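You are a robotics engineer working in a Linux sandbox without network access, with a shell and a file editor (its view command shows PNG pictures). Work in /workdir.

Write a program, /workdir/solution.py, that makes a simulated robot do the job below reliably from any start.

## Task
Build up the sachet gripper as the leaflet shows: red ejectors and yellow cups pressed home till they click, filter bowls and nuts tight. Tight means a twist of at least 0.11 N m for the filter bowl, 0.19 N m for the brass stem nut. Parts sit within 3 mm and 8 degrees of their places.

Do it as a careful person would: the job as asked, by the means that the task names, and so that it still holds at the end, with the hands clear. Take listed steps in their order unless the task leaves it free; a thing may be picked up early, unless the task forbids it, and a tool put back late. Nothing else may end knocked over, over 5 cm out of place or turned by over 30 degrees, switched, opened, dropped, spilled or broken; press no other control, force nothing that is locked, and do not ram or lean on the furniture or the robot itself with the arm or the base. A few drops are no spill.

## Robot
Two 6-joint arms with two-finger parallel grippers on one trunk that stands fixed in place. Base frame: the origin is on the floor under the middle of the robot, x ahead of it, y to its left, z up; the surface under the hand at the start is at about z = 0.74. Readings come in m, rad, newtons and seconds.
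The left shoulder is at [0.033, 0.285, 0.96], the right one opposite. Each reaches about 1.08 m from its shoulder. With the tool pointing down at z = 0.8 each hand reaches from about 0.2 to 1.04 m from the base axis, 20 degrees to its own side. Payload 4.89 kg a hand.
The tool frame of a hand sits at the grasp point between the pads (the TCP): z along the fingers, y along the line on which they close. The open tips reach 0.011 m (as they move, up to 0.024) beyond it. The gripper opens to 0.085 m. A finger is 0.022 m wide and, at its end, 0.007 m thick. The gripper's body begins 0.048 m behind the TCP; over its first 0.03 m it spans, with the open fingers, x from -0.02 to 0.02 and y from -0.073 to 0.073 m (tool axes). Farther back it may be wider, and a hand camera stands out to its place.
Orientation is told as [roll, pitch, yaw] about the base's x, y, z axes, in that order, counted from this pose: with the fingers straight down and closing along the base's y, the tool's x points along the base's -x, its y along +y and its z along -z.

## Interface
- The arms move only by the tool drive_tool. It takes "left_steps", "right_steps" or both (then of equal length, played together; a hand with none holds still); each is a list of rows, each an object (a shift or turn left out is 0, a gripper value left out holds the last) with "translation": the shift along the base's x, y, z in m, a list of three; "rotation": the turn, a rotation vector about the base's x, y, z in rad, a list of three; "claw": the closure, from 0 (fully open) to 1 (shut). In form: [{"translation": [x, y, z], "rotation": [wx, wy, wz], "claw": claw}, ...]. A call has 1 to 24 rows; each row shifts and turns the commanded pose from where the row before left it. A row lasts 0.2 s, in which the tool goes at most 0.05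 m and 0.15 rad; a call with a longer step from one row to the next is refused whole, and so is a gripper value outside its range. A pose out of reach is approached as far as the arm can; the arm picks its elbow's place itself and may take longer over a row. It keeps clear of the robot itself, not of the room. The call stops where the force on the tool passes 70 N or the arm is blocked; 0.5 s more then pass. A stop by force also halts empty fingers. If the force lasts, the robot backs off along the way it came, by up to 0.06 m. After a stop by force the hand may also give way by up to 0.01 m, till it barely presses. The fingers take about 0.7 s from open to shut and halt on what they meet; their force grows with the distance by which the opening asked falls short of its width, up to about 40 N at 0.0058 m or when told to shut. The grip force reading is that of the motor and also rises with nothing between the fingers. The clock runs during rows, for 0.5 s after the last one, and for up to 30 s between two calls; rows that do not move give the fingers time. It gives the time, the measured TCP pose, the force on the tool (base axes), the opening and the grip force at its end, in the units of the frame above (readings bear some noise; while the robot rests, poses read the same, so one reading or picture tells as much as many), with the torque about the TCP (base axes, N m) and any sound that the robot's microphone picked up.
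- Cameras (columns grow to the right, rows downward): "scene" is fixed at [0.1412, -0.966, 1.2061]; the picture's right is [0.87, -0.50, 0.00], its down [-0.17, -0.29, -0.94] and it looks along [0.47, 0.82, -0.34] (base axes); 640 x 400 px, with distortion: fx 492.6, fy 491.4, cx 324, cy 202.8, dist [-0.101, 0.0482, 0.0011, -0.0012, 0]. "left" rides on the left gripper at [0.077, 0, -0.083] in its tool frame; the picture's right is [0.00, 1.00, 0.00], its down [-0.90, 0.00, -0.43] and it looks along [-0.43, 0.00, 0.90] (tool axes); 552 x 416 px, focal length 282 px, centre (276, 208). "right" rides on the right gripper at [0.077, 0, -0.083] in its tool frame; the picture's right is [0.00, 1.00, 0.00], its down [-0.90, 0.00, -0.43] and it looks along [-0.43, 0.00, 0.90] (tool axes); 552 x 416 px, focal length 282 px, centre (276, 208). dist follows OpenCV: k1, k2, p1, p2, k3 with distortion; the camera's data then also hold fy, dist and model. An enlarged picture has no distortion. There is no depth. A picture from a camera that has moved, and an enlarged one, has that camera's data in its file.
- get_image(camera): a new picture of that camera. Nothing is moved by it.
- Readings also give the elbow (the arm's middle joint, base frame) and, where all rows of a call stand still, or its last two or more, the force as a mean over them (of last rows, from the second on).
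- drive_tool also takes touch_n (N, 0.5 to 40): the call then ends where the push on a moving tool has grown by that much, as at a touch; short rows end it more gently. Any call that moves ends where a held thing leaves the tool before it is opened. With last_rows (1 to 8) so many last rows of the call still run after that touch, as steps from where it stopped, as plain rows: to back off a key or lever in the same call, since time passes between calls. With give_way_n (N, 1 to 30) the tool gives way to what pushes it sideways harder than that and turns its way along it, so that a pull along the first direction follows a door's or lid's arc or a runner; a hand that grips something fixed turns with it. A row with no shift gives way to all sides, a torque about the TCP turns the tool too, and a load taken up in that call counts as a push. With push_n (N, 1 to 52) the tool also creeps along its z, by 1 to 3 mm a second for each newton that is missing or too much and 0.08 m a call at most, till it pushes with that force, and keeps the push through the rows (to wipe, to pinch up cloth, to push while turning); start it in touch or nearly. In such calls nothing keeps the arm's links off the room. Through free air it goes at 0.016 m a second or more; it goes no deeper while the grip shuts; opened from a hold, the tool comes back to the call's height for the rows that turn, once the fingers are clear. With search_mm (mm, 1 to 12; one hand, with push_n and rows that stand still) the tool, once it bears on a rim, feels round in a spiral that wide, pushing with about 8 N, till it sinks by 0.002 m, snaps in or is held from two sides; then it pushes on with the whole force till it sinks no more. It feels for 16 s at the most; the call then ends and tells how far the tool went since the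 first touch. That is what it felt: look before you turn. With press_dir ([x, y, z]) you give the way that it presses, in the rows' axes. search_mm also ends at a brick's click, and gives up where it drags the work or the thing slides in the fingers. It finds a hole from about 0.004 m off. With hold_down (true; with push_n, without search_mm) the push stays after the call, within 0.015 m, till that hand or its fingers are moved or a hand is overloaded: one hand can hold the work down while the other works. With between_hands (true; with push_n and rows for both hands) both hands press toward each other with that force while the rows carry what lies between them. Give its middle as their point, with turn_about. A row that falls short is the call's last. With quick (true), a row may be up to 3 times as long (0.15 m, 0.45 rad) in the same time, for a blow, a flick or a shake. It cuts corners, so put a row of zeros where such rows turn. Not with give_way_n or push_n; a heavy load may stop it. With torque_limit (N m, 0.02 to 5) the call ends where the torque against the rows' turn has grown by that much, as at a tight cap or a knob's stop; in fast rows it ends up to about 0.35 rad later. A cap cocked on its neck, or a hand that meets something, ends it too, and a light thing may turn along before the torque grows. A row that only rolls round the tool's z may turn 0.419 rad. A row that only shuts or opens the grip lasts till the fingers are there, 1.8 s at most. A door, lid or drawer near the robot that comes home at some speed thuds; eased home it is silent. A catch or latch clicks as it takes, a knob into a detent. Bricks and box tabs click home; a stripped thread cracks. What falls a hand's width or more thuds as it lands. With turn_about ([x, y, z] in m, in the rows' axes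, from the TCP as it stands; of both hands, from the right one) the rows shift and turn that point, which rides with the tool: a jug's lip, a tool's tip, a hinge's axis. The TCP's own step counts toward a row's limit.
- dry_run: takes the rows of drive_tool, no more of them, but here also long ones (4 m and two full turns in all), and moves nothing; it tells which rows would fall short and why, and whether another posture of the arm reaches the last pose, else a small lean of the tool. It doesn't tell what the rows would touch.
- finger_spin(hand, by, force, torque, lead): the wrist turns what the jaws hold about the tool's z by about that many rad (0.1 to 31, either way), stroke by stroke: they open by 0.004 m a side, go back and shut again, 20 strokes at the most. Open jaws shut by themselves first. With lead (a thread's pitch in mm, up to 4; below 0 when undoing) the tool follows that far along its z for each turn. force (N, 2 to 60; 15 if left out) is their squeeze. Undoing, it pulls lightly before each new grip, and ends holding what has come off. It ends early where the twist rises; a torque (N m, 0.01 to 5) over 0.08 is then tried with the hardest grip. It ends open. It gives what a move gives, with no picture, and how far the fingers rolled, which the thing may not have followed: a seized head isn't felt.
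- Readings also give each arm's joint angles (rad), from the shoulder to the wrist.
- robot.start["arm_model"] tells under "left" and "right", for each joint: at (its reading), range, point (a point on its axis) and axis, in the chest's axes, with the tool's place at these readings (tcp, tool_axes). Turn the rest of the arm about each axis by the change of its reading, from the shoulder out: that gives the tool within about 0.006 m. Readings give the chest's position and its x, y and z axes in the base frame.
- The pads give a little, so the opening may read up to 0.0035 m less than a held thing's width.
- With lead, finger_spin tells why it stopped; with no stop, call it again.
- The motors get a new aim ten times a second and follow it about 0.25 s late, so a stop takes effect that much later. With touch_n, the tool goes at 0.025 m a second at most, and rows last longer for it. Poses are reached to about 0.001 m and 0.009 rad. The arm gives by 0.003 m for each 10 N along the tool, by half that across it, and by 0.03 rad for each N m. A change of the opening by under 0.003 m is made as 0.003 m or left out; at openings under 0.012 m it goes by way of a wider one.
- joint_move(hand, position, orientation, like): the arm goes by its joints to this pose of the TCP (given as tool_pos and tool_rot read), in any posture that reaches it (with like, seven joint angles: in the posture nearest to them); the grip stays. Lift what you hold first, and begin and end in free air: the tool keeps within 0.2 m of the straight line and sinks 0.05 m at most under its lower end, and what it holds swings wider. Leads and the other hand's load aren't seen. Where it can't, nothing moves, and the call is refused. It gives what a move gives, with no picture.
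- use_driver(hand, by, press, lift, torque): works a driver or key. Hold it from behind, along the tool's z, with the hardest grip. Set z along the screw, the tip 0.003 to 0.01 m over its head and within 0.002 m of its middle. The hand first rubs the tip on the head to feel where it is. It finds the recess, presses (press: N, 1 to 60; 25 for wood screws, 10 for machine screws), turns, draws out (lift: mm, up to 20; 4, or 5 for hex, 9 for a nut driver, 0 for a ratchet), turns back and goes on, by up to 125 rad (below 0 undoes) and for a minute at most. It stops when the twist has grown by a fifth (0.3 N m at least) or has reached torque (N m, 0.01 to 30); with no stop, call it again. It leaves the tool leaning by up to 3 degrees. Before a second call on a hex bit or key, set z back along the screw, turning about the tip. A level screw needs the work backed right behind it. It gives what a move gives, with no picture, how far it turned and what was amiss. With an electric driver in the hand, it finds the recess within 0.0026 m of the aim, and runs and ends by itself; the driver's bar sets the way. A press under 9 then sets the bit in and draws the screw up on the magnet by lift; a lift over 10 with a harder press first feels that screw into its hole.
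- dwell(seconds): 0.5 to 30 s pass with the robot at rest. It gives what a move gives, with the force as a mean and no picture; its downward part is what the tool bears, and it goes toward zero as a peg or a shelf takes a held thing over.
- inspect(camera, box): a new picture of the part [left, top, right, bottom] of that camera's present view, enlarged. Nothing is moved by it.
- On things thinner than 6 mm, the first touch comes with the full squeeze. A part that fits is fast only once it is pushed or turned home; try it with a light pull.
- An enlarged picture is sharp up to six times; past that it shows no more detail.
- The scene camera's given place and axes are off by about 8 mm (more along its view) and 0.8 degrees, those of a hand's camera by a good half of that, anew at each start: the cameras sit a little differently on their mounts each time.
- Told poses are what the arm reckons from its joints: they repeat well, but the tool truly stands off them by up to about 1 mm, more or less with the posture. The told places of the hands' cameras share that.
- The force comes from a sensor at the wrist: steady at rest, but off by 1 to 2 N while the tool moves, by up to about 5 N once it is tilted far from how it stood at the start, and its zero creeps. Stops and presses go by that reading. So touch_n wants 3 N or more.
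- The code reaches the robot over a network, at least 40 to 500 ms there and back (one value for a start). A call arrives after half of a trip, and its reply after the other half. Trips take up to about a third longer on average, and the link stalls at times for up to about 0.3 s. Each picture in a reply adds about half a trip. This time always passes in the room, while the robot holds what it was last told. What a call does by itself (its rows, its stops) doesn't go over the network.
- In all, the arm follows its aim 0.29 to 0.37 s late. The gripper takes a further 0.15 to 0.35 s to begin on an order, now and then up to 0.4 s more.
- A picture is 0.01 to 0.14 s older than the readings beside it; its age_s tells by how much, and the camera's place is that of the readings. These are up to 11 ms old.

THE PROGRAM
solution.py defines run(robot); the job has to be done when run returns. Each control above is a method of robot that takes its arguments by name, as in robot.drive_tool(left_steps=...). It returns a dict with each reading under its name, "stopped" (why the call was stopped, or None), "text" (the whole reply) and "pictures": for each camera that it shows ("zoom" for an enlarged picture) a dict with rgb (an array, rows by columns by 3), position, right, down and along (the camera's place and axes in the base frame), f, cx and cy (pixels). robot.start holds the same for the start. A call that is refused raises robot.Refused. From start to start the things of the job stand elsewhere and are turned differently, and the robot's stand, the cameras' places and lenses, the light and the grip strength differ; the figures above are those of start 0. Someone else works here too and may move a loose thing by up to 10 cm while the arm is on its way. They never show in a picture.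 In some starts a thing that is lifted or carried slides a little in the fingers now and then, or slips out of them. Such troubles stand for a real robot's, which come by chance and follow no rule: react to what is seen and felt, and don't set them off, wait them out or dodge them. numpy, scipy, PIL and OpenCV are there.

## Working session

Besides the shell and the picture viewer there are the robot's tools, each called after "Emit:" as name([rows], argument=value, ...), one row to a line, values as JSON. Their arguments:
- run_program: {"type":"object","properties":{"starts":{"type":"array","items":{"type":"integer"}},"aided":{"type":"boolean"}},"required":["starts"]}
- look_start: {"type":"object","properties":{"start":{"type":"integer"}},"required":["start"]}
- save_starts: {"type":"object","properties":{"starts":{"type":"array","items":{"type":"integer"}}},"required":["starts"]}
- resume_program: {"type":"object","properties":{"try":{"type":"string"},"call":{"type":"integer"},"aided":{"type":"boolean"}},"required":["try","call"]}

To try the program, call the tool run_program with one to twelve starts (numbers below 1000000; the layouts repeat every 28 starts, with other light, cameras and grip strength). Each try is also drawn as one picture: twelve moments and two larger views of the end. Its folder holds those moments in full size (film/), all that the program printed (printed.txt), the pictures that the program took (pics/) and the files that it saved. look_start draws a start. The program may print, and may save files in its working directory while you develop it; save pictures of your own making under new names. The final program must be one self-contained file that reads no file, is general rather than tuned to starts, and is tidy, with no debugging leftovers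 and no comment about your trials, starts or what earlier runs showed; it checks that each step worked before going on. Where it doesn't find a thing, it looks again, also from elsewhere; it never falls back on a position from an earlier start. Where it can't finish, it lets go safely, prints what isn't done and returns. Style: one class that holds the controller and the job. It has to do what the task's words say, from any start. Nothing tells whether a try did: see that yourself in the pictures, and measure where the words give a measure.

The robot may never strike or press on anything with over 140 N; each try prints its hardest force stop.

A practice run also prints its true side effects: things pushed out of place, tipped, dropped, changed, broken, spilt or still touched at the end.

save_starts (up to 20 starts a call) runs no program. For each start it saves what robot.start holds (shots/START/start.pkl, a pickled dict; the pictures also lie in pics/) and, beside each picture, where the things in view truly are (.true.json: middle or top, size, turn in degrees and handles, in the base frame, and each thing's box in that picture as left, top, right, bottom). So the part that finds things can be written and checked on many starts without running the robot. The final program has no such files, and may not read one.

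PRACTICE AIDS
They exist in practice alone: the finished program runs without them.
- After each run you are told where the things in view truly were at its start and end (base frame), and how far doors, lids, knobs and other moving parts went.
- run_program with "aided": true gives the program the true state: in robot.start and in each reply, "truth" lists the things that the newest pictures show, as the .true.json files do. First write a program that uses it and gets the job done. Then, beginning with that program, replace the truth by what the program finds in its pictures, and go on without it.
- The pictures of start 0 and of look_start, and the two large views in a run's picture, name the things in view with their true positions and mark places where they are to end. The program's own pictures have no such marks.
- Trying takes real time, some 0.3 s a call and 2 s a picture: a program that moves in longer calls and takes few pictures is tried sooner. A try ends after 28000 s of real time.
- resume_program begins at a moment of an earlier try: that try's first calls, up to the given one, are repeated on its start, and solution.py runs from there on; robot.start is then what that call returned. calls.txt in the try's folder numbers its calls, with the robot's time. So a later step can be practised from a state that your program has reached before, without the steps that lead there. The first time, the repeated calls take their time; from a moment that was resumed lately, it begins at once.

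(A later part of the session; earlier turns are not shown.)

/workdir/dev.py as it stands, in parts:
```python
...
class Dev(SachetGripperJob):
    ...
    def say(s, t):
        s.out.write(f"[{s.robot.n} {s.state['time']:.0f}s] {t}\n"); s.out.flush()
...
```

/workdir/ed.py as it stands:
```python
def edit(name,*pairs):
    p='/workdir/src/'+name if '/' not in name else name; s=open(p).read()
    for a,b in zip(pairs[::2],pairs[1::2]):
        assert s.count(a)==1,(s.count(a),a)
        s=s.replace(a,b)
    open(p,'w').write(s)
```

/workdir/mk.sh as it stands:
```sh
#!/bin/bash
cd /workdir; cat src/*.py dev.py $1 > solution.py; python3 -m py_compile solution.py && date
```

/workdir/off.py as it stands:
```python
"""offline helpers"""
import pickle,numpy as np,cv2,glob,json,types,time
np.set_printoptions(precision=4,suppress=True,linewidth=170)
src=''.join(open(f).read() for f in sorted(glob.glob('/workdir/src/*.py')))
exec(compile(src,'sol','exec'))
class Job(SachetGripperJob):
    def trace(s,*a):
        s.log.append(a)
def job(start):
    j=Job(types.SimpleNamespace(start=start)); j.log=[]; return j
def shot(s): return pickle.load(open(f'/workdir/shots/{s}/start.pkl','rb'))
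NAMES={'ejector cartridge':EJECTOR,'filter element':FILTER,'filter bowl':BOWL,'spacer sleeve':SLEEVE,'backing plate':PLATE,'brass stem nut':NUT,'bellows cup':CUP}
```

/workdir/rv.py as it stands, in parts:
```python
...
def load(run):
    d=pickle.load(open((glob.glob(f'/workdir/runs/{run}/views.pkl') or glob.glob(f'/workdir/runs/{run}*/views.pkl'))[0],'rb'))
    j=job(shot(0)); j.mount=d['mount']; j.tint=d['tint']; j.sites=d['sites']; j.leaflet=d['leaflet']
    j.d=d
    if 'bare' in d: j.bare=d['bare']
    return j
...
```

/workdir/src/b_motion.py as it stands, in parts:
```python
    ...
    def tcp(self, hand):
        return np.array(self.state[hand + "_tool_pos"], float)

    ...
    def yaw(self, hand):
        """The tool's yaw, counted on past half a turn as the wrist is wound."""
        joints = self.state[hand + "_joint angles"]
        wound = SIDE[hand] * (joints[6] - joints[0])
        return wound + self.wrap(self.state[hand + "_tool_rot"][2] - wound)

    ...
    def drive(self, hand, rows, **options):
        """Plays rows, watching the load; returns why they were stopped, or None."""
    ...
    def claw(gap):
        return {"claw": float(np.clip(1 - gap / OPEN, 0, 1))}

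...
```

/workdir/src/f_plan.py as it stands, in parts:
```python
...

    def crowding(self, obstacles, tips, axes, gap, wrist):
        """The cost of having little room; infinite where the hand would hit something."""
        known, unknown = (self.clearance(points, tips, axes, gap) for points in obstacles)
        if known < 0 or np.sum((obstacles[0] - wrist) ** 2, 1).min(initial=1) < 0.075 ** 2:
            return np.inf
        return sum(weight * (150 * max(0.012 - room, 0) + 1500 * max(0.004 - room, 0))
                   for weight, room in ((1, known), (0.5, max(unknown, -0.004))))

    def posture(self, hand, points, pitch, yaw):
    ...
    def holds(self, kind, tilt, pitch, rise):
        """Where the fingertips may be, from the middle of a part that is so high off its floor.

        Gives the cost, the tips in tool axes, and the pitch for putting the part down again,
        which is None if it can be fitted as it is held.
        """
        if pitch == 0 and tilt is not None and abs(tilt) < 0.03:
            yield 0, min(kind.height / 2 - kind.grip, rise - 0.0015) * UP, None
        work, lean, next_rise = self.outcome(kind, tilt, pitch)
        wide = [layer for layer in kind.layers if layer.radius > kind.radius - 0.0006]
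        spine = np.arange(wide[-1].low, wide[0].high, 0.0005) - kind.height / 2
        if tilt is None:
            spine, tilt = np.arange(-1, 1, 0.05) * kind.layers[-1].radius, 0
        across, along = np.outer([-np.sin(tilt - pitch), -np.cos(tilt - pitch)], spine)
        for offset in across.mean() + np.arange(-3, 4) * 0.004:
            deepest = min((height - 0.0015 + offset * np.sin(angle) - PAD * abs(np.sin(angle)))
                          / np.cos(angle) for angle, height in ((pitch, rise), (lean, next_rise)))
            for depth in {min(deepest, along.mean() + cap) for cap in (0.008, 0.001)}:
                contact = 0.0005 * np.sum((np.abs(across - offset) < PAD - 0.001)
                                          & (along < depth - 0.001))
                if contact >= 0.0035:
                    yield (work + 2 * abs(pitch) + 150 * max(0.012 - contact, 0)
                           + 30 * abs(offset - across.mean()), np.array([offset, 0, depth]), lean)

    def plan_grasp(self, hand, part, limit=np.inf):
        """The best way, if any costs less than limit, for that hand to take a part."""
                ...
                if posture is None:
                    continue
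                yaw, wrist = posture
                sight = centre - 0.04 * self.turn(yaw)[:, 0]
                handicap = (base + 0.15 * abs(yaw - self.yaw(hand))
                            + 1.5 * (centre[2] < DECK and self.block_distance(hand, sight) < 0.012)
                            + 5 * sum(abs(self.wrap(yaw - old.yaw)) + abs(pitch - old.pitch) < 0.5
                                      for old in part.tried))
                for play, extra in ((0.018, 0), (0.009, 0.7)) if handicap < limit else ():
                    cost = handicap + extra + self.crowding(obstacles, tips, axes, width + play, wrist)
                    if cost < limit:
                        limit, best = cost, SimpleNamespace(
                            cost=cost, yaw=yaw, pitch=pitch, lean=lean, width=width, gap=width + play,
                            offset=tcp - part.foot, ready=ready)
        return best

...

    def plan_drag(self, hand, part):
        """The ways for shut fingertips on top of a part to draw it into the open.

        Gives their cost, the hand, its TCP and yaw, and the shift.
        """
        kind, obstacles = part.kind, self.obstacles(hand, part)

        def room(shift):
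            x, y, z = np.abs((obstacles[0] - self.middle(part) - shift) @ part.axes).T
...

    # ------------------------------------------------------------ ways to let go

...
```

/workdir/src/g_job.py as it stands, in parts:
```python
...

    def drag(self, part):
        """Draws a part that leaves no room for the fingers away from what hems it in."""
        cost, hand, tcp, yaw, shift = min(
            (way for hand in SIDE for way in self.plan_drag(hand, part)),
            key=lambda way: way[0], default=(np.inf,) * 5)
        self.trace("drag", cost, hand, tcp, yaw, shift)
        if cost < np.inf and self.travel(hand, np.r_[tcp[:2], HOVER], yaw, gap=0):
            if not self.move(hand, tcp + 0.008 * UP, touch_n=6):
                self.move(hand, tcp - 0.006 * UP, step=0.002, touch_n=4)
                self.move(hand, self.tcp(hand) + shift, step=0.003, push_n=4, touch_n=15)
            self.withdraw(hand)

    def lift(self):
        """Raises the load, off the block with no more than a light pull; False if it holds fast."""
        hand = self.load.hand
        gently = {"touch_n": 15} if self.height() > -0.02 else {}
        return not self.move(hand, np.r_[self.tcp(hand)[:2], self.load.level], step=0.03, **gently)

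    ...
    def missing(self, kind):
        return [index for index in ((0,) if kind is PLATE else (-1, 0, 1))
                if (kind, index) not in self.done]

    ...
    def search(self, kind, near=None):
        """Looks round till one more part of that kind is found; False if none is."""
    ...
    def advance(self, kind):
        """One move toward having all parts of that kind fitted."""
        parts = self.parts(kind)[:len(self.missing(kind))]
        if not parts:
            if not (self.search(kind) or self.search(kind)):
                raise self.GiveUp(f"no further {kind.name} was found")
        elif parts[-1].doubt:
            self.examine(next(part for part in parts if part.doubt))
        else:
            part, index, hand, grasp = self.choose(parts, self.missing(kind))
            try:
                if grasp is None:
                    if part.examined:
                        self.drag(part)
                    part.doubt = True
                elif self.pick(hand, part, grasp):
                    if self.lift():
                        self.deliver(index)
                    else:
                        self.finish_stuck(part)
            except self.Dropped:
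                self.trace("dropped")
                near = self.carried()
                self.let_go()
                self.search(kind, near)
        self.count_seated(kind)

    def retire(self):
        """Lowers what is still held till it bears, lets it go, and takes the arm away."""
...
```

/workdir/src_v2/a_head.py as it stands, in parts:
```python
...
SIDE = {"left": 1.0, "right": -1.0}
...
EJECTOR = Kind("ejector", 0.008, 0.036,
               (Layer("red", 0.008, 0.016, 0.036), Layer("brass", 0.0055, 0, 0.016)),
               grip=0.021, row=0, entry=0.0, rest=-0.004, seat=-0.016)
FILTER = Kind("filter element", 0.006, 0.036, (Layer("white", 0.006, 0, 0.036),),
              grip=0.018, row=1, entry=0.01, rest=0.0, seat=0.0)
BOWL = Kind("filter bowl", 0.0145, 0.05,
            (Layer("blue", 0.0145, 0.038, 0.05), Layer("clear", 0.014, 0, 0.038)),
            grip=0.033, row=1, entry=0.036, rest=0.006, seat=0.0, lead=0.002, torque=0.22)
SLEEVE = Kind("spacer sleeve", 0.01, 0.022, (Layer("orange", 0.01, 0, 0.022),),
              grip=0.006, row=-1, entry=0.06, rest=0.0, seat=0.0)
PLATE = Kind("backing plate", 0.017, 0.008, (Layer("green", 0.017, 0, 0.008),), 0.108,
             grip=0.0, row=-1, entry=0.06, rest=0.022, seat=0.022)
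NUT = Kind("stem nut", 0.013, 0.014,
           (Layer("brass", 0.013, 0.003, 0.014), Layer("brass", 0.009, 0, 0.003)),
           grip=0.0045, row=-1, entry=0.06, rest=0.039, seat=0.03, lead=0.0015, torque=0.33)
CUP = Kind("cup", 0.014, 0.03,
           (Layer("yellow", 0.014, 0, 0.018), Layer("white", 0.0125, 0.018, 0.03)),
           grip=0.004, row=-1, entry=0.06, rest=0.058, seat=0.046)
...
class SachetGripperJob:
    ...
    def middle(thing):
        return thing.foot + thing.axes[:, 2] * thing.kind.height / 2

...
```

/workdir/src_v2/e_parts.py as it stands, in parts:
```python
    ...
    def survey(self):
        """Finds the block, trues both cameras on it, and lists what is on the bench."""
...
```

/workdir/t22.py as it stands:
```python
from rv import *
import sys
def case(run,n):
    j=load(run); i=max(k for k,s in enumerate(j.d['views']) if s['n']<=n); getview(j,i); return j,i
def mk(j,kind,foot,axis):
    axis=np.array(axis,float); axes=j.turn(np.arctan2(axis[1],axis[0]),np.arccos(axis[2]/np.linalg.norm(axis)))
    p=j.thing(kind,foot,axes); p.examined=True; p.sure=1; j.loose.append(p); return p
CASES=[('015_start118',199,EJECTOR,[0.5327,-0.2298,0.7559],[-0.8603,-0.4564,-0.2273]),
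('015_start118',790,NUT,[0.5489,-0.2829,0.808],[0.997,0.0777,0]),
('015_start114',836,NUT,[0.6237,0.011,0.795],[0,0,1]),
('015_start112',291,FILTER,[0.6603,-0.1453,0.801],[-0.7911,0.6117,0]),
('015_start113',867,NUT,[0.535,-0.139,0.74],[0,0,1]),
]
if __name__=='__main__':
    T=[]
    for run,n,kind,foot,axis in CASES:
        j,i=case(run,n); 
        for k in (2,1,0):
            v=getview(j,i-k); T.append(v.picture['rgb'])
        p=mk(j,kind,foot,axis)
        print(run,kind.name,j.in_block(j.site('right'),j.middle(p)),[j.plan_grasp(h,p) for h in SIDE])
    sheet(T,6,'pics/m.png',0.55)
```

```bash
cd /workdir; for d in runs/016*; do echo == $d; grep "BEFORE\|AFTER\|\] drag\|BOWL\|stroke\|examined\|Trace\|Error" $d/log.txt | cut -c1-170; done; grep -A6 "\] drag" runs/016_start140/log.txt | cut -c1-250 | head -30
```

```text
== runs/016_start140
[79 138s] examined {kind=stem nut foot=[ 0.6091 -0.1491  0.795 ] doubt=False sure=1.0} [0. 0. 1.]
[79 138s] BEFORE stem nut: 
[79 138s] drag -9.4151 right [ 0.6171 -0.1491  0.8332] 0.0008 [ 0.0175  0.0303 -0.    ]
[84 158s] AFTER stem nut: 
[91 172s] examined {kind=stem nut foot=[ 0.6122 -0.143   0.795 ] doubt=False sure=1.0} [0. 0. 1.]
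[125 254s] examined {kind=filter element foot=[ 0.6478 -0.1042  0.801 ] doubt=False sure=1.0} [ 1.     -0.0076  0.    ]
[125 254s] BEFORE filter element: [ 0.666 -0.105  0.801]/90
[125 254s] drag -10.1473 left [ 0.6658 -0.1044  0.8312] -0.0041 [-0.035   0.0001 -0.    ]
[131 278s] AFTER filter element: [ 0.66  -0.105  0.801]/90
[138 291s] examined {kind=filter element foot=[ 0.6447 -0.1034  0.8056] doubt=False sure=1.0} [ 1.     -0.0062  0.    ]
[175 385s] examined {kind=spacer sleeve foot=[ 0.608  -0.1939  0.795 ] doubt=False sure=1.0} [0. 0. 1.]
[175 385s] BEFORE spacer sleeve: [ 0.608 -0.194  0.806]/0
[175 385s] drag -10.5 left [ 0.608  -0.1939  0.8412] 1.5667 [ 0.02   -0.0001 -0.    ]
[181 410s] AFTER spacer sleeve: [ 0.626 -0.195  0.806]/0
[189 428s] examined {kind=spacer sleeve foot=[ 0.6257 -0.1951  0.795 ] doubt=False sure=1.0} [0. 0. 1.]
[229 521s] examined {kind=ejector foot=[ 0.6454 -0.1046  0.803 ] doubt=False sure=1.0} [0.9999 0.0162 0.    ]
[229 521s] BEFORE ejector: [ 0.663 -0.105  0.803]/90
[229 521s] drag -9.5859 left [ 0.6714 -0.1042  0.8352] -0.0041 [-0.035   0.0001 -0.    ]
[235 546s] AFTER ejector: [ 0.664 -0.105  0.803]/90
[242 560s] examined {kind=ejector foot=[ 0.6464 -0.1049  0.803 ] doubt=False sure=1.0} [1.     0.0094 0.    ]
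[278 657s] examined {kind=filter bowl foot=[ 0.6704 -0.0646  0.7998] doubt=False sure=1.0} [0. 0. 1.]
[289 682s] stroke 9.61 18.85
[292 693s] stroke 15.31 18.85
[295 703s] stroke 20.85 18.85
[300 713s] BOWL 1 filter bowl: [ 0.67  -0.065  0.82 ]/0
[317 752s] stroke 5.7 18.85
[320 764s] stroke 11.4 18.85
[323 777s] stroke 17.11 18.85
[326 785s] stroke 18.77 18.85
[339 813s] examined {kind=filter bowl foot=[ 0.6699 -0.1505  0.795 ] doubt=False sure=1.0} [0. 0. 1.]
[350 834s] stroke 18.9 18.85
[355 842s] BOWL 1 filter bowl: [ 0.67  -0.065  0.82 ]/0 [ 0.67 -0.15  0.82]/0
== runs/016_start141
[78 127s] examined {kind=stem nut foot=[ 0.51   -0.0522  0.795 ] doubt=False sure=1.0} [0. 0. 1.]
[78 127s] BEFORE stem nut: [ 0.51  -0.052  0.802]/0
[78 127s] drag -9.4532 right [ 0.518  -0.0522  0.8332] -0.0005 [ 0.0175  0.0303 -0.    ]
[85 153s] AFTER stem nut: [ 0.513 -0.046  0.802]/0
[92 166s] examined {kind=stem nut foot=[ 0.5127 -0.0455  0.795 ] doubt=False sure=1.0} [0. 0. 1.]
[126 248s] examined {kind=filter element foot=[ 0.548  -0.0047  0.8012] doubt=False sure=1.0} [0.9869 0.0519 0.1529]
[126 248s] BEFORE filter element: [ 0.565 -0.005  0.801]/90
[126 248s] drag -9.6913 left [ 0.5658 -0.0038  0.8369] 0.0003 [-0.035 -0.    -0.   ]
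[133 274s] AFTER filter element: [ 0.561 -0.005  0.801]/90
[140 288s] examined {kind=filter element foot=[ 0.5834 -0.0026  0.8078] doubt=False sure=1.0} [-0.9996  0.028   0.    ]
[171 356s] examined {kind=spacer sleeve foot=[ 0.5077 -0.0941  0.795 ] doubt=False sure=1.0} [0. 0. 1.]
[171 356s] BEFORE spacer sleeve: [ 0.508 -0.094  0.806]/0
[171 356s] drag -10.5 left [ 0.5077 -0.0941  0.8412] 1.5711 [ 0.02  0.   -0.  ]
[177 377s] AFTER spacer sleeve: [ 0.527 -0.094  0.806]/0
[184 389s] examined {kind=spacer sleeve foot=[ 0.5274 -0.094   0.795 ] doubt=False sure=1.0} [0. 0. 1.]
[223 479s] examined {kind=ejector foot=[ 0.5427 -0.0046  0.803 ] doubt=False sure=1.0} [0.9998 0.0185 0.    ]
[223 479s] BEFORE ejector: [ 0.561 -0.005  0.803]/90
[223 479s] drag -9.6927 left [ 0.5687 -0.0042  0.8352] 0.0003 [-0.035 -0.    -0.   ]
[228 497s] AFTER ejector: [ 0.562 -0.005  0.803]/90
[235 510s] examined {kind=ejector foot=[ 0.5436 -0.0048  0.803 ] doubt=False sure=1.0} [0.9998 0.02   0.    ]
[270 588s] examined {kind=filter bowl foot=[0.5699 0.0349 0.8002] doubt=False sure=1.0} [0. 0. 1.]
[281 614s] stroke 8.3 18.85
[284 626s] stroke 14.0 18.85
[287 637s] stroke 19.41 18.85
[292 646s] BOWL 1 filter bowl: [0.57  0.035 0.82 ]/0
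[307 680s] stroke 5.7 18.85
[310 690s] stroke 11.4 18.85
[313 702s] stroke 17.1 18.85
[316 710s] stroke 18.55 18.85
[329 739s] examined {kind=filter bowl foot=[ 0.5696 -0.1353  0.795 ] doubt=False sure=1.0} [0. 0. 1.]
[340 761s] stroke 18.62 18.85
[345 770s] BOWL 1 filter bowl: [ 0.57  -0.135  0.82 ]/0 [0.57  0.035 0.82 ]/0
== runs/016_start143
[84 136s] examined {kind=stem nut foot=[ 0.5505 -0.0458  0.8128] doubt=False sure=1.0} [ 0.  0. -1.]
[84 136s] BEFORE stem nut: 
[84 136s] drag -10.5 left [ 0.5505 -0.0458  0.8371] 0.0041 [-0.0176  0.0302 -0.    ]
[89 153s] AFTER stem nut: 
[96 166s] examined {kind=stem nut foot=[ 0.5456 -0.0431  0.809 ] doubt=False sure=1.0} [-0.  0. -1.]
[130 247s] examined {kind=filter element foot=[ 0.5839 -0.0021  0.8054] doubt=False sure=1.0} [-0.9987 -0.0512  0.    ]
[130 247s] BEFORE filter element: [ 0.565 -0.005  0.801]/90
[130 247s] drag -9.6483 right [ 0.5659 -0.0031  0.8357] 0.0012 [-0.0173 -0.01   -0.    ]
[137 270s] AFTER filter element: [ 0.558 -0.013  0.801]/90
[144 282s] examined {kind=filter element foot=[ 0.5763 -0.0121  0.801 ] doubt=False sure=1.0} [-0.9992 -0.0406  0.    ]
[180 365s] examined {kind=spacer sleeve foot=[ 0.508  -0.0957  0.795 ] doubt=False sure=1.0} [0. 0. 1.]
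[180 365s] BEFORE spacer sleeve: [ 0.508 -0.096  0.806]/0
[180 365s] drag -10.5 left [ 0.508  -0.0957  0.8412] 0.5277 [ 0.02    0.0001 -0.    ]
[186 384s] AFTER spacer sleeve: [ 0.526 -0.096  0.806]/0
[193 396s] examined {kind=spacer sleeve foot=[ 0.5256 -0.0955  0.795 ] doubt=False sure=1.0} [0. 0. 1.]
[233 483s] examined {kind=ejector foot=[ 0.5446 -0.0011  0.803 ] doubt=False sure=1.0} [0.9932 0.1164 0.    ]
[233 483s] BEFORE ejector: [0.563 0.001 0.803]/90
[233 483s] drag -9.9697 left [0.5704 0.002  0.8352] 0.0041 [-0.0173 -0.0101 -0.    ]
[238 500s] AFTER ejector: [ 0.563 -0.001  0.803]/90
[245 512s] examined {kind=ejector foot=[ 0.5447 -0.0021  0.803 ] doubt=False sure=1.0} [0.9974 0.0717 0.    ]
[281 596s] examined {kind=filter bowl foot=[ 0.5697 -0.1353  0.7989] doubt=False sure=1.0} [0. 0. 1.]
[292 618s] stroke 12.44 18.85
[295 628s] stroke 18.14 18.85
[298 637s] stroke 23.01 18.85
[303 647s] BOWL 1 filter bowl: [ 0.57  -0.135  0.82 ]/0
[317 681s] stroke 5.69 18.85
[320 691s] stroke 11.39 18.85
[323 702s] stroke 17.09 18.85
[326 711s] stroke 18.59 18.85
[338 732s] examined {kind=filter bowl foot=[0.5702 0.0347 0.795 ] doubt=False sure=1.0} [0. 0. 1.]
[349 754s] stroke 18.91 18.85
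[354 762s] BOWL 1 filter bowl: [ 0.57  -0.135  0.82 ]/0
== runs/016_start144
[78 121s] examined {kind=stem nut foot=[ 0.617  -0.1036  0.795 ] doubt=False sure=1.0} [0. 0. 1.]
[78 121s] BEFORE stem nut: [ 0.617 -0.103  0.802]/0
[78 121s] drag -10.2042 right [ 0.617  -0.1036  0.8332] -0.0012 [ 0.0175 -0.0303 -0.    ]
[85 148s] AFTER stem nut: [ 0.634 -0.13   0.802]/0
[98 174s] examined {kind=stem nut foot=[ 0.6342 -0.129   0.795 ] doubt=False sure=1.0} [0. 0. 1.]
[132 252s] examined {kind=filter element foot=[ 0.6496 -0.0519  0.8037] doubt=False sure=1.0} [0.9992 0.041  0.    ]
[132 252s] BEFORE filter element: [ 0.667 -0.054  0.801]/90
[132 252s] drag -10.2013 left [ 0.6676 -0.0512  0.8339] -0.0028 [-0.0173 -0.01   -0.    ]
[138 276s] AFTER filter element: [ 0.651 -0.06   0.801]/90
[167 341s] examined {kind=spacer sleeve foot=[ 0.6079 -0.1439  0.795 ] doubt=False sure=1.0} [0. 0. 1.]
[167 341s] BEFORE spacer sleeve: [ 0.608 -0.145  0.806]/0
[167 341s] drag -10.5 left [ 0.6079 -0.1439  0.8412] 1.568 [ 0.02   -0.0001 -0.    ]
[173 365s] AFTER spacer sleeve: [ 0.627 -0.145  0.806]/0
[181 382s] examined {kind=spacer sleeve foot=[ 0.6272 -0.1435  0.795 ] doubt=False sure=1.0} [0. 0. 1.]
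[215 458s] examined {kind=ejector foot=[ 0.6371 -0.0495  0.803 ] doubt=False sure=1.0} [0.9684 0.2494 0.    ]
[215 458s] BEFORE ejector: [ 0.654 -0.046  0.803]/90
[215 458s] drag -10.5 right [ 0.6623 -0.043   0.8352] -0.0012 [-0.035  0.    -0.   ]
[220 478s] AFTER ejector: [ 0.652 -0.046  0.803]/90
[227 491s] examined {kind=ejector foot=[ 0.6341 -0.0496  0.803 ] doubt=False sure=1.0} [0.9708 0.2398 0.    ]
[270 599s] examined {kind=filter bowl foot=[ 0.6703 -0.1844  0.7989] doubt=False sure=1.0} [0. 0. 1.]
[281 625s] stroke 12.19 18.85
[284 636s] stroke 17.89 18.85
[287 645s] stroke 22.22 18.85
[292 655s] BOWL 1 filter bowl: [ 0.67  -0.185  0.82 ]/0
[307 690s] stroke 5.7 18.85
[310 702s] stroke 11.4 18.85
[313 712s] stroke 17.1 18.85
[316 720s] stroke 18.68 18.85
[328 739s] examined {kind=filter bowl foot=[ 0.6703 -0.0148  0.795 ] doubt=False sure=1.0} [0. 0. 1.]
[339 761s] stroke 18.96 18.85
[344 769s] BOWL 1 filter bowl: [ 0.67  -0.185  0.82 ]/0
[79 138s] drag -9.4151 right [ 0.6171 -0.1491  0.8332] 0.0008 [ 0.0175  0.0303 -0.    ]
[80 138s]   . r n=17  p=[0.6164, -0.1494, 0.9159] r=[0.002, 0.002, 0.002] F=[-0.1, -0.8, -0.1] Mz=0.03 g=0.0/28.9 
[81 147s]   . r n=2 {'touch_n': 6} p=[0.6163, -0.1491, 0.8408] r=[0.002, 0.002, 0.004] F=[-0.1, -1.0, 0.1] Mz=0.03 g=0.0/29.1 
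[82 151s]   . r n=7 {'touch_n': 4} p=[0.6173, -0.1487, 0.833] r=[0.002, 0.002, 0.004] F=[-0.6, -0.4, 0.5] Mz=0.02 g=0.0/29.2 stopped in row 7 (right hand): the force on the tool changed by as much as was asked; the commanded pose now lies on the row'
[83 153s]   . r n=12 {'push_n': 4, 'touch_n': 15} p=[0.6349, -0.119, 0.8306] r=[-0.004, -0.002, -0.004] F=[-0.6, -1.1, -0.6] Mz=0.01 g=0.0/29.3 
[84 156s]   . r n=2  p=[0.6348, -0.1192, 0.915] r=[0.003, 0.0, -0.003] F=[0.2, -0.4, -0.8] Mz=0.0 g=0.0/29.2 
[84 158s] AFTER stem nut: 
--
[125 254s] drag -10.1473 left [ 0.6658 -0.1044  0.8312] -0.0041 [-0.035   0.0001 -0.    ]
[126 254s]   . r n=23  p=[0.3993, -0.6012, 1.0506] r=[0.0, -0.003, -0.803] F=[-0.3, -0.1, -0.4] Mz=0.0 g=0.0853/0.1 
[127 263s]   . l n=16  p=[0.6644, -0.1048, 0.9152] r=[0.004, 0.007, -0.005] F=[0.7, 0.4, 0.6] Mz=0.03 g=0.0/29.0 
[128 267s]   . l n=2 {'touch_n': 6} p=[0.6663, -0.1032, 0.8396] r=[-0.004, -0.005, -0.005] F=[0.6, -0.4, 0.4] Mz=0.02 g=0.0/28.8 
[129 271s]   . l n=8 {'touch_n': 4} p=[0.666, -0.1041, 0.8306] r=[-0.004, -0.005, -0.005] F=[0.2, 0.4, 1.4] Mz=0.03 g=0.0/25.5 stopped in row 8 (left hand): the force on the tool changed by as much as was asked; the commanded pose now lies on the row
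[130 273s]   . l n=12 {'push_n': 4, 'touch_n': 15} p=[0.631, -0.1045, 0.8299] r=[0.002, 0.002, -0.005] F=[0.2, 0.0, 0.4] Mz=0.01 g=0.0/28.7 
[131 276s]   . l n=2  p=[0.6311, -0.1043, 0.9154] r=[0.0, 0.002, -0.005] F=[0.6, -0.3, -0.3] Mz=0.02 g=0.0/29.1 
--
[175 385s] drag -10.5 left [ 0.608  -0.1939  0.8412] 1.5667 [ 0.02   -0.0001 -0.    ]
[176 385s]   . r n=22  p=[0.3999, -0.6003, 1.0506] r=[0.002, 0.002, -0.805] F=[0.0, -1.2, -0.1] Mz=-0.01 g=0.0853/0.0 
[177 394s]   . l n=18  p=[0.6098, -0.1941, 0.9148] r=[0.002, -0.002, 1.567] F=[0.3, -0.1, 0.3] Mz=0.0 g=0.0/27.0 
[178 400s]   . l n=2 {'touch_n': 6} p=[0.6066, -0.1943, 0.8492] r=[0.002, -0.002, 1.567] F=[0.6, 0.1, 0.5] Mz=0.02 g=0.0/27.2 
[179 404s]   . l n=8 {'touch_n': 4} p=[0.6085, -0.1942, 0.8408] r=[0.002, -0.002, 1.567] F=[-0.3, 0.0, 0.5] Mz=0.02 g=0.0/25.6 stopped in row 8 (left hand): the force on the tool changed by as much as was asked; the commanded pose now lies on the row
[180 406s]   . l n=7 {'push_n': 4, 'touch_n': 15} p=[0.6275, -0.1946, 0.8409] r=[-0.005, 0.002, 1.565] F=[-1.3, 1.2, 4.8] Mz=0.04 g=0.0/25.9 
[181 409s]   . l n=2  p=[0.6283, -0.1944, 0.9132] r=[0.0, -0.002, 1.567] F=[0.3, -0.2, -0.4] Mz=0.01 g=0.0/27.0 
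--
[229 521s] drag -9.5859 left [ 0.6714 -0.1042  0.8352] -0.0041 [-0.035   0.0001 -0.    ]
[230 521s]   . r n=14  p=[0.4006, -0.5989, 1.0512] r=[0.009, 0.002, -0.798] F=[0.2, -0.3, -0.3] Mz=0.01 g=0.0853/0.0 
[231 529s]   . l n=16  p=[0.6719, -0.1044, 0.9151] r=[-0.002, 0.002, -0.004] F=[0.2, 0.7, -0.2] Mz=0.03 g=0.0/27.4 
[232 534s]   . l n=2 {'touch_n': 6} p=[0.6715, -0.1041, 0.8431] r=[-0.002, 0.002, -0.004] F=[0.2, 0.4, 0.0] Mz=0.04 g=0.0/27.4 
[233 539s]   . l n=7 {'touch_n': 4} p=[0.671, -0.1045, 0.8347] r=[0.005, -0.003, -0.004] F=[0.5, 0.0, 0.7] Mz=0.03 g=0.0/26.2 stopped in row 7 (left hand): the force on the tool changed by as much as was asked; the commanded pose now lies on the row'
[234 541s]   . l n=12 {'push_n': 4, 'touch_n': 15} p=[0.6363, -0.1043, 0.8296] r=[-0.002, -0.003, -0.004] F=[1.0, 0.8, 0.8] Mz=0.02 g=0.0/26.7 
```

```bash
cd /workdir; cat > t24.py <<'E'
from t22 import *
import off,re
def variant(*pairs):
    s=off.src
    for a,b in zip(pairs[::2],pairs[1::2]):
        assert a in s,a
        s=s.replace(a,b)
    g={}; exec(compile(s,'v','exec'),g); return g
for name,pairs in (('offsets',('np.arange(-3, 4) * 0.004','np.arange(-6, 7) * 0.004')),
                   ('+play',('np.arange(-3, 4) * 0.004','np.arange(-6, 7) * 0.004','(0.009, 0.7))','(0.009, 0.7), (0.005, 3))')),
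                   ('+tol',('np.arange(-3, 4) * 0.004','np.arange(-6, 7) * 0.004','(0.009, 0.7))','(0.009, 0.7), (0.005, 3))','if known < 0 or','if known < -0.002 or')),
                   ('+tol4',('np.arange(-3, 4) * 0.004','np.arange(-6, 7) * 0.004','(0.009, 0.7))','(0.009, 0.7), (0.005, 3))','if known < 0 or','if known < -0.004 or'))):
    g=variant(*pairs); print(name)
    for run,n,kind,foot,axis in CASES:
        j,i=case(run,n); p=mk(j,kind,foot,axis); t=time.time()
        for m in ('holds','plan_grasp','crowding'):
            f=getattr(g['SachetGripperJob'],m); f=types.FunctionType(f.__code__,vars(off),argdefs=f.__defaults__); setattr(j,m,types.MethodType(f,j))
        G=[j.plan_grasp(h,p) for h in SIDE]
        print('  ',run,kind.name,[(round(x.cost,1),x.pitch,round(x.yaw,2),round(x.gap-x.width,3),(x.offset+p.foot-j.middle(p)).round(3)) if x else None for x in G],round(time.time()-t,1))
E
python3 t24.py
```

```text
offsets
   015_start118 ejector [None, None] 0.9
   015_start118 stem nut [None, None] 0.6
   015_start114 stem nut [None, None] 4.6
   015_start112 filter element [(np.float64(18.2), 0.0, np.float64(-0.66), 0.009, array([-0.019,  0.015,  0.02 ])), (np.float64(18.2), 0.0, np.float64(-0.66), 0.009, array([-0.019,  0.015,  0.02 ]))] 0.4
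   015_start113 stem nut [None, None] 8.4
+play
   015_start118 ejector [None, None] 1.5
   015_start118 stem nut [None, None] 0.8
   015_start114 stem nut [None, None] 6.5
   015_start112 filter element [(np.float64(18.2), 0.0, np.float64(-0.66), 0.009, array([-0.019,  0.015,  0.02 ])), (np.float64(18.2), 0.0, np.float64(-0.66), 0.009, array([-0.019,  0.015,  0.02 ]))] 0.5
   015_start113 stem nut [None, None] 11.7
+tol
   015_start118 ejector [None, None] 1.4
   015_start118 stem nut [None, None] 0.8
   015_start114 stem nut [(np.float64(17.9), 0.2, np.float64(0.35), 0.005, array([-0.004, -0.001,  0.02 ])), (np.float64(18.7), 0.2, np.float64(0.35), 0.005, array([-0.003, -0.001,  0.025]))] 6.7
   015_start112 filter element [(np.float64(18.2), 0.0, np.float64(-0.66), 0.009, array([-0.019,  0.015,  0.02 ])), (np.float64(18.2), 0.0, np.float64(-0.66), 0.009, array([-0.019,  0.015,  0.02 ]))] 0.5
   015_start113 stem nut [None, None] 12.3
+tol4
   015_start118 ejector [(np.float64(24.5), -0.58, np.float64(0.49), 0.005, array([-0.018, -0.01 ,  0.018])), (np.float64(24.4), -0.58, np.float64(0.49), 0.005, array([-0.018, -0.01 ,  0.018]))] 1.4
   015_start118 stem nut [None, None] 0.8
   015_start114 stem nut [(np.float64(16.6), 0.2, np.float64(0.52), 0.009, array([-0.  , -0.  ,  0.02])), (np.float64(13.8), 0.0, np.float64(0.52), 0.009, array([0.   , 0.   , 0.022]))] 6.9
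   015_start112 filter element [(np.float64(18.2), 0.0, np.float64(-0.66), 0.009, array([-0.019,  0.015,  0.02 ])), (np.float64(18.2), 0.0, np.float64(-0.66), 0.009, array([-0.019,  0.015,  0.02 ]))] 0.5
   015_start113 stem nut [None, None] 11.7
```

```bash
cd /workdir; python3 - <<'E'
from ed import edit
import re
s=open('src/f_plan.py').read()
a=s.index('    def plan_drag'); b=s.index('    # ------------------------------------------------------------ ways to let go')
open('src/f_plan.py','w').write(s[:a]+s[b:])
s=open('src/g_job.py').read()
a=s.index('    def drag('); b=s.index('    def lift(')
open('src/g_job.py','w').write(s[:a]+s[b:])
edit('src/g_job.py','''                    if part.examined:
                        self.drag(part)
''','')
edit('src/f_plan.py','np.arange(-3, 4) * 0.004','np.arange(-6, 7) * 0.004',
'''        """The cost of having little room; infinite where the hand would hit something."""
''','''        """The cost of having little room: high if the hand may brush something, infinite if hit."""
''',
'''        if known < 0 or np.sum''','''        if known < -0.004 or np.sum''',
'''        return sum(weight * (150 * max(0.012 - room, 0) + 1500 * max(0.004 - room, 0))
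                   for weight, room in ((1, known), (0.5, max(unknown, -0.004))))
''','''        return 15 * (known < 0) + sum(
            weight * (150 * max(0.012 - room, 0) + 1500 * max(0.004 - room, 0))
            for weight, room in ((1, known), (0.5, max(unknown, -0.004))))
''',
'''                for play, extra in ((0.018, 0), (0.009, 0.7)) if handicap < limit else ():
                    cost = handicap + extra + self.crowding(obstacles, tips, axes, width + play, wrist)
''','''                for play, extra in ((0.018, 0), (0.009, 0.7), (0.005, 4)):
                    if handicap + extra >= limit:
                        break
                    cost = handicap + extra + self.crowding(obstacles, tips, axes, width + play, wrist)
''')
E
python3 t22.py | cut -c1-400; sed -i 's/^SEED=0/SEED=5/' x_inj.py; grep -n "def lift" -A8 x_inj.py | head -3; ./mk.sh
```

```text
015_start118 ejector [-0.0608 -0.0379] [namespace(cost=np.float64(40.5140880941112), yaw=np.float64(0.4877586912610973), pitch=-0.58, lean=np.float64(-0.350705399959624), width=0.016, gap=0.021, offset=array([-0.0335, -0.0178,  0.0138]), ready=array([ 0.4663, -0.265 ,  0.8264])), namespace(cost=np.float64(40.40019257714991), yaw=np.float64(0.48775869126109717), pitch=-0.58, lean=np.float64(-0.3507
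015_start118 stem nut [-0.0221 -0.0823] [None, None]
015_start114 stem nut [-0.0043  0.0609] [namespace(cost=np.float64(31.565433588277617), yaw=np.float64(0.5235987755982986), pitch=0.2, lean=np.float64(0.2), width=0.026, gap=0.034999999999999996, offset=array([-0.0002, -0.0001,  0.0272]), ready=array([0.6295, 0.0144, 0.8565])), namespace(cost=np.float64(28.77493722454668), yaw=np.float64(0.523598775598299), pitch=0.0, lean=None, width=0.026, gap=0
015_start112 filter element [0.0181 0.0158] [namespace(cost=np.float64(18.242959072950768), yaw=np.float64(-0.6582015199189133), pitch=0.0, lean=np.float64(0.0), width=0.012, gap=0.020999999999999998, offset=array([-0.033 ,  0.0255,  0.02  ]), ready=array([ 0.6273, -0.1198,  0.8435])), namespace(cost=np.float64(18.19273486840799), yaw=np.float64(-0.6582015199189133), pitch=0.0, lean=np.float64(0.0
015_start113 stem nut [ 0.0068 -0.09  ] [None, None]
10:    def lift(s):
11-        if not hasattr(s.load,'marked'):
12-            s.load.marked=True; u=s.rng.random(); kind=s.load.kind
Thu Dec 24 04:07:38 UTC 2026
```

```bash
cd /workdir; grep -c "crack" runs/01[456]*/log.txt | grep -v ":0"; python3 - <<'E'
import glob,re,numpy as np
R={'0.22':[], '0.33':[]}
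for f in glob.glob('runs/01[456]*/log.txt'):
    L=[l for l in open(f) if '   . ' in l]
    for i,l in enumerate(L):
        m=re.search(r"'torque_limit': (0.22|0.33)",l)
        if m:
            mz=lambda l: float(re.search(r'Mz=(\S+)',l)[1]); yaw=lambda l: float(re.search(r'r=\[\S+ \S+ (\S+)\]',l)[1])
            row=re.search(r'stopped in row (\d+)',l)
            R[m[1]].append((mz(L[i-2]),mz(L[i-1]),mz(l),(yaw(L[i-1])-yaw(l))%(2*np.pi),int(row[1]) if row else 99,float(re.search(r'g=\S+/(\S+)',l)[1])))
for k,v in R.items():
    v=np.array(v); print(k,len(v)); print(np.percentile(v,[0,5,25,50,75,95,100],axis=0).round(2))
E
```

```text
0.22 63
[[-2.000e-02 -3.000e-02 -2.200e-01  7.000e-02  3.000e+00  2.760e+01]
 [-2.000e-02 -2.000e-02 -2.100e-01  9.000e-02  3.000e+00  2.944e+01]
 [ 0.000e+00  0.000e+00 -2.000e-01  1.600e-01  4.000e+00  3.365e+01]
 [ 1.000e-02  1.000e-02 -1.900e-01  2.900e-01  7.000e+00  3.660e+01]
 [ 2.000e-02  3.000e-02 -1.700e-01  4.000e-01  9.000e+00  3.885e+01]
 [ 3.000e-02  9.000e-02 -6.000e-02  5.000e-01  1.100e+01  4.319e+01]
 [ 4.000e-02  1.200e-01  6.000e-02  5.900e-01  1.200e+01  4.390e+01]]
0.33 51
[[-4.000e-02 -5.000e-02 -3.000e-01  3.000e-02  3.000e+00  2.990e+01]
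 [-3.000e-02 -4.000e-02 -2.900e-01  2.800e-01  6.000e+00  3.195e+01]
 [-1.000e-02 -1.000e-02 -2.000e-01  3.600e-01  7.000e+00  3.480e+01]
 [ 1.000e-02  0.000e+00 -1.600e-01  4.000e-01  8.000e+00  3.700e+01]
 [ 2.000e-02  1.000e-02 -1.400e-01  4.400e-01  9.000e+00  3.890e+01]
 [ 3.000e-02  8.000e-02 -4.000e-02  7.100e-01  1.350e+01  4.340e+01]
 [ 3.000e-02  1.200e-01  2.500e-01  1.400e+00  9.900e+01  4.380e+01]]
```

```bash
cd /workdir; python3 - <<'E'
import glob,re,numpy as np
for f in sorted(glob.glob('runs/01[456]*/log.txt')):
    L=[l for l in open(f) if '   . ' in l]
    for i,l in enumerate(L):
        m=re.search(r"'torque_limit': (0.22|0.33)",l)
        if m:
            mz=lambda l: float(re.search(r'Mz=(\S+)',l)[1])
            if mz(L[i-1])>0.06 or mz(l)>-0.08:
                print(f)
                for x in (L[i-3],L[i-1],l): print('   ',re.sub(r'\s+',' ',x)[:175])
E
```

```text
runs/014_start85/log.txt
    [206 393s] . l n=14 {'torque_limit': 0.08} p=[0.5697, -0.0501, 0.8503] r=[0.002, 0.0, 0.543] F=[0.4, -3.1, 0.4] Mz=-0.02 g=0.0285/11.1 stopped in row 6 (left hand): the torque
    [208 397s] . l n=2 p=[0.5697, -0.0491, 0.8527] r=[0.0, 0.003, 2.051] F=[-1.5, -1.4, 0.7] Mz=0.12 g=0.0289/36.0 
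    [209 398s] . l n=24 {'torque_limit': 0.22} p=[0.5698, -0.049, 0.8527] r=[0.0, 0.004, 1.878] F=[0.1, -0.8, -0.5] Mz=-0.19 g=0.0289/35.6 stopped in row 4 (left hand): the torque
runs/014_start87/log.txt
    [180 327s] . l n=14 {'torque_limit': 0.08} p=[0.5696, -0.1354, 0.8522] r=[-0.001, 0.002, 0.569] F=[-0.4, 0.7, -0.2] Mz=-0.07 g=0.0284/14.6 stopped in row 6 (left hand): the to
    [182 331s] . l n=2 p=[0.5698, -0.1353, 0.8522] r=[-0.002, 0.0, 2.067] F=[0.9, 0.5, 1.1] Mz=0.06 g=0.0289/42.7 
    [183 332s] . l n=24 {'torque_limit': 0.22} p=[0.5698, -0.1353, 0.8521] r=[-0.002, 0.0, 1.78] F=[0.3, 0.5, 0.1] Mz=0.06 g=0.0289/42.7 stopped in row 6 (left hand): the torque g
runs/014_start90/log.txt
    [475 1016s] . r n=14 {'torque_limit': 0.08} p=[0.5358, -0.2846, 0.8539] r=[-0.007, 0.002, -1.073] F=[-1.5, -0.6, 0.2] Mz=0.06 g=0.0248/10.4 stopped in row 12 (right hand): the
    [477 1021s] . r n=2 p=[0.5355, -0.2855, 0.8533] r=[-0.004, 0.002, 0.424] F=[-1.7, -0.9, 0.3] Mz=0.12 g=0.0256/43.6 
    [478 1023s] . r n=24 {'torque_limit': 0.33} p=[0.5357, -0.2853, 0.8533] r=[-0.004, 0.002, 0.04] F=[-0.6, -0.6, 0.5] Mz=-0.23 g=0.0248/43.7 stopped in row 8 (right hand): the t
runs/015_start112/log.txt
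    [405 792s] . r n=14 {'torque_limit': 0.08} p=[0.6703, -0.2344, 0.8516] r=[-0.002, 0.006, 1.295] F=[1.0, -1.1, 0.1] Mz=-0.13 g=0.0288/10.6 stopped in row 6 (right hand): the to
    [407 796s] . r n=2 p=[0.6697, -0.2352, 0.8517] r=[0.0, -0.002, 2.789] F=[-1.0, -0.6, 0.1] Mz=0.08 g=0.0284/33.8 
    [408 797s] . r n=24 {'torque_limit': 0.22} p=[0.6698, -0.2352, 0.8517] r=[-0.002, -0.002, 2.665] F=[-0.6, 0.5, 0.1] Mz=-0.2 g=0.0284/34.1 stopped in row 3 (right hand): the to
runs/015_start115/log.txt
    [344 730s] . r n=14 {'torque_limit': 0.08} p=[0.5698, 0.0342, 0.8514] r=[-0.005, 0.005, 1.504] F=[-1.0, 0.3, 0.6] Mz=-0.15 g=0.0285/14.6 stopped in row 7 (right hand): the tor
    [346 734s] . r n=2 p=[0.5703, 0.035, 0.8515] r=[-0.004, 0.005, 3.009] F=[0.5, -1.5, 0.5] Mz=0.12 g=0.0285/38.3 
    [347 736s] . r n=24 {'torque_limit': 0.22} p=[0.5703, 0.0349, 0.8515] r=[-0.002, 0.006, 2.854] F=[-0.1, -0.7, -0.6] Mz=-0.17 g=0.0288/37.8 stopped in row 4 (right hand): the t
runs/015_start115/log.txt
    [466 1032s] . r n=14 {'torque_limit': 0.08} p=[0.5701, -0.0503, 0.8523] r=[-0.004, 0.004, 1.66] F=[-0.5, -1.4, 0.9] Mz=-0.1 g=0.0288/15.8 stopped in row 6 (right hand): the to
    [468 1037s] . r n=2 p=[0.5699, -0.0501, 0.8516] r=[-0.002, 0.004, -3.122] F=[0.8, -1.1, -0.6] Mz=0.09 g=0.0288/37.8 
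    [469 1038s] . r n=24 {'torque_limit': 0.22} p=[0.5699, -0.0501, 0.8515] r=[-0.002, 0.004, 2.981] F=[-0.4, -0.9, -1.1] Mz=-0.17 g=0.0288/38.5 stopped in row 4 (right hand): the
runs/015_start116/log.txt
    [413 820s] . r n=14 {'torque_limit': 0.08} p=[0.6699, -0.1844, 0.852] r=[0.0, -0.003, 1.506] F=[-0.1, -0.4, 0.5] Mz=-0.11 g=0.0285/12.0 stopped in row 5 (right hand): the torq
    [415 824s] . r n=2 p=[0.6695, -0.185, 0.8514] r=[0.0, -0.002, 3.0] F=[-0.5, 0.0, 0.1] Mz=0.05 g=0.0289/42.5 
    [416 825s] . r n=24 {'torque_limit': 0.22} p=[0.6695, -0.1848, 0.8513] r=[0.0, -0.002, 2.711] F=[-0.8, 0.1, 0.1] Mz=-0.01 g=0.0289/43.0 stopped in row 6 (right hand): the torq
runs/015_start116/log.txt
    [762 1606s] . r n=14 {'torque_limit': 0.08} p=[0.5861, -0.1002, 0.8538] r=[0.0, -0.003, -0.838] F=[-0.3, -0.6, -0.2] Mz=-0.1 g=0.0248/10.2 stopped in row 12 (right hand): the 
    [764 1612s] . r n=2 p=[0.5862, -0.1001, 0.8539] r=[0.0, 0.002, 0.667] F=[-1.3, 0.2, 2.8] Mz=0.12 g=0.0259/43.1 
    [765 1613s] . r n=24 {'torque_limit': 0.33} p=[0.5861, -0.1001, 0.8537] r=[0.0, 0.001, 0.229] F=[-0.8, -0.7, 0.0] Mz=-0.2 g=0.0248/42.7 stopped in row 9 (right hand): the torq
runs/015_start117/log.txt
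    [446 1062s] . r n=14 {'torque_limit': 0.08} p=[0.7199, -0.0497, 0.8522] r=[0.0, -0.001, 1.633] F=[0.7, 0.5, -0.2] Mz=-0.06 g=0.0289/14.0 stopped in row 6 (right hand): the tor
    [448 1067s] . r n=2 p=[0.7188, -0.05, 0.8517] r=[-0.002, -0.003, 3.135] F=[-0.6, 1.0, 0.0] Mz=0.08 g=0.0289/38.6 
    [449 1069s] . r n=24 {'torque_limit': 0.22} p=[0.7193, -0.0499, 0.8516] r=[0.0, 0.002, 3.014] F=[0.5, 0.5, -0.4] Mz=-0.19 g=0.0289/38.9 stopped in row 3 (right hand): the torq
runs/015_start117/log.txt
    [774 1904s] . r n=14 {'torque_limit': 0.08} p=[0.6358, 0.0356, 0.8491] r=[0.0, 0.004, -1.722] F=[1.5, 0.3, 0.0] Mz=0.01 g=0.025/7.5 stops so far: 1, the hardest at 70 N; stopp
    [776 1911s] . r n=2 p=[0.6357, 0.0352, 0.8493] r=[0.005, 0.005, -0.22] F=[1.1, 2.6, 0.1] Mz=0.01 g=0.0257/38.6 stops so far: 1, the hardest at 70 N 
    [777 1913s] . r n=24 {'torque_limit': 0.33} p=[0.6358, 0.0353, 0.849] r=[0.0, 0.0, -1.618] F=[1.4, 0.5, -0.2] Mz=0.2 g=0.0257/38.8 stops so far: 1, the hardest at 70 N 
runs/015_start117/log.txt
    [780 1926s] . r n=14 {'torque_limit': 0.08} p=[0.6349, 0.035, 0.8487] r=[0.0, 0.002, 0.049] F=[1.2, 0.2, 0.8] Mz=0.0 g=0.0254/9.5 stops so far: 1, the hardest at 70 N; stopped
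    [782 1933s] . r n=2 p=[0.6357, 0.0348, 0.849] r=[-0.003, 0.001, 1.546] F=[1.7, -0.1, 1.8] Mz=0.06 g=0.0261/39.0 stops so far: 1, the hardest at 70 N 
    [783 1934s] . r n=24 {'torque_limit': 0.33} p=[0.6356, 0.035, 0.8487] r=[-0.001, 0.0, 0.154] F=[2.2, 0.4, 2.8] Mz=0.25 g=0.025/38.5 stops so far: 1, the hardest at 70 N 
runs/015_start117/log.txt
    [786 1948s] . r n=14 {'torque_limit': 0.08} p=[0.6352, 0.0349, 0.8486] r=[0.0, 0.002, -3.023] F=[-1.0, -1.2, 3.3] Mz=-0.01 g=0.0254/9.6 stops so far: 1, the hardest at 70 N; s
    [788 1951s] . r n=2 p=[0.6355, 0.035, 0.8488] r=[0.0, 0.0, -2.941] F=[1.0, 0.0, 2.3] Mz=0.08 g=0.025/39.2 stops so far: 1, the hardest at 70 N 
    [789 1953s] . r n=24 {'torque_limit': 0.33} p=[0.6353, 0.0349, 0.8487] r=[0.0, 0.0, -2.967] F=[1.4, -0.1, 0.2] Mz=0.01 g=0.0254/38.4 stops so far: 1, the hardest at 70 N; stop
runs/015_start118/log.txt
    [454 1049s] . r n=14 {'torque_limit': 0.08} p=[0.62, -0.2852, 0.8522] r=[0.0, -0.002, 1.208] F=[0.7, -0.9, 0.9] Mz=-0.07 g=0.0285/11.4 stopped in row 6 (right hand): the torqu
    [456 1053s] . r n=2 p=[0.6202, -0.2853, 0.8513] r=[0.0, -0.002, 2.709] F=[1.0, -0.1, -0.7] Mz=0.11 g=0.0289/29.6 
    [457 1055s] . r n=24 {'torque_limit': 0.22} p=[0.6202, -0.2852, 0.8512] r=[0.0, -0.002, 2.438] F=[0.9, -0.3, -0.9] Mz=-0.19 g=0.0289/29.4 stopped in row 6 (right hand): the to
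runs/015_start119/log.txt
    [441 888s] . l n=14 {'torque_limit': 0.08} p=[0.5704, -0.0645, 0.8483] r=[0.002, 0.002, 0.346] F=[-0.9, -0.7, 0.2] Mz=-0.15 g=0.0285/7.5 stopped in row 7 (left hand): the torq
    [443 892s] . l n=2 p=[0.5697, -0.0639, 0.8488] r=[0.0, -0.002, 1.85] F=[3.6, 0.4, -0.2] Mz=0.0 g=0.0285/34.9 
    [444 894s] . l n=24 {'torque_limit': 0.22} p=[0.5699, -0.0638, 0.8487] r=[0.002, -0.002, 1.719] F=[1.1, 0.9, -0.5] Mz=-0.01 g=0.0285/34.7 stopped in row 3 (left hand): the tor
runs/015_start123/log.txt
    [558 1302s] . r n=14 {'torque_limit': 0.08} p=[0.6855, -0.0994, 0.8534] r=[0.0, 0.004, -0.818] F=[0.0, 0.1, -0.7] Mz=0.09 g=0.0248/15.3 stopped in row 12 (right hand): the tor
    [560 1308s] . r n=2 p=[0.6855, -0.0998, 0.8536] r=[0.002, 0.007, 0.681] F=[-2.0, -2.3, 0.6] Mz=0.07 g=0.0255/38.0 
    [561 1310s] . r n=24 {'torque_limit': 0.33} p=[0.686, -0.0995, 0.8535] r=[-0.002, 0.007, 0.218] F=[-0.3, -0.6, -0.7] Mz=-0.09 g=0.0248/37.6 stopped in row 9 (right hand): the 
runs/016_start140/log.txt
    [295 699s] . l n=14 {'torque_limit': 0.08} p=[0.6715, -0.0648, 0.8514] r=[0.0, 0.004, 3.098] F=[-0.3, 1.1, -0.3] Mz=-0.08 g=0.0289/8.7 stopped in row 14 (left hand): the torqu
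    [297 705s] . l n=2 p=[0.6704, -0.0643, 0.8521] r=[0.004, 0.002, -1.683] F=[-0.5, 0.6, 0.4] Mz=0.03 g=0.0286/35.3 
    [298 706s] . l n=24 {'torque_limit': 0.22} p=[0.6706, -0.0642, 0.852] r=[0.002, 0.002, -2.017] F=[0.9, 0.3, 0.1] Mz=-0.06 g=0.0286/36.0 stopped in row 7 (left hand): the torqu
```

```bash
cd /workdir; cat > x_tq.py <<'E'
NM={'ejector cartridge':EJECTOR,'filter element':FILTER,'filter bowl':BOWL,'spacer sleeve':SLEEVE,'backing plate':PLATE,'brass stem nut':NUT,'bellows cup':CUP}
class Tq(Dev):
    n=0
    def angle(s):
        hand=s.load.hand
        r=s.robot.r.get_image(camera=hand); t=r.get('truth') or []
        if isinstance(t,dict): t=t.get('things',t)
        t=[x for x in t if NM.get(x['name']) is s.load.kind and np.linalg.norm(np.array(x['centre'][:2])-s.tcp(hand)[:2])<0.01]
        if t and not hasattr(s,'shown'): s.shown=1; s.say(str(t[0]))
        return [v for k,v in t[0].items() if 'turn' in k or 'yaw' in k] if t else None
    def row(s,tag):
        hand=s.load.hand
        s.say(f"TQ {tag} {s.load.kind.name} yaw {np.degrees(s.yaw(hand)):.1f} part {s.angle()} Mz {s.state[hand+'_moment'][2]} grip {s.state[hand+'_gripper_force']}")
    def steps(s,step,count):
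        for _ in range(count):
            s.drive(s.load.hand,[{'rotation':[0,0,step]},{},{}]); s.row('step')
    def roll(s,hand,angle,step,before=(),**o):
        if o.get('torque_limit',0)>0.1:
            s.n+=1; s.row('regripped')
            if s.n%3==1:
                s.steps(-0.05,16); s.steps(0.04,6); return 'torque'
            r=super().roll(hand,angle,step,before,**o); s.row('after stop')
            s.drive(hand,[s.claw(0.04)]); s.row('open'); s.drive(hand,[s.claw(0)]); s.row('shut')
            s.steps(-0.03,9); return r
        return super().roll(hand,angle,step,before,**o)
Dev=Tq
def TEST(j):
    j.survey()
    for kind in (BOWL,SLEEVE,PLATE,NUT):
        for _ in range(8):
            if len(j.missing(kind))>(kind in (BOWL,NUT)): j.advance(kind)
        j.n=0
    j.retire()
E
./mk.sh x_tq.py
```

```text
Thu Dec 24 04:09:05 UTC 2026
```

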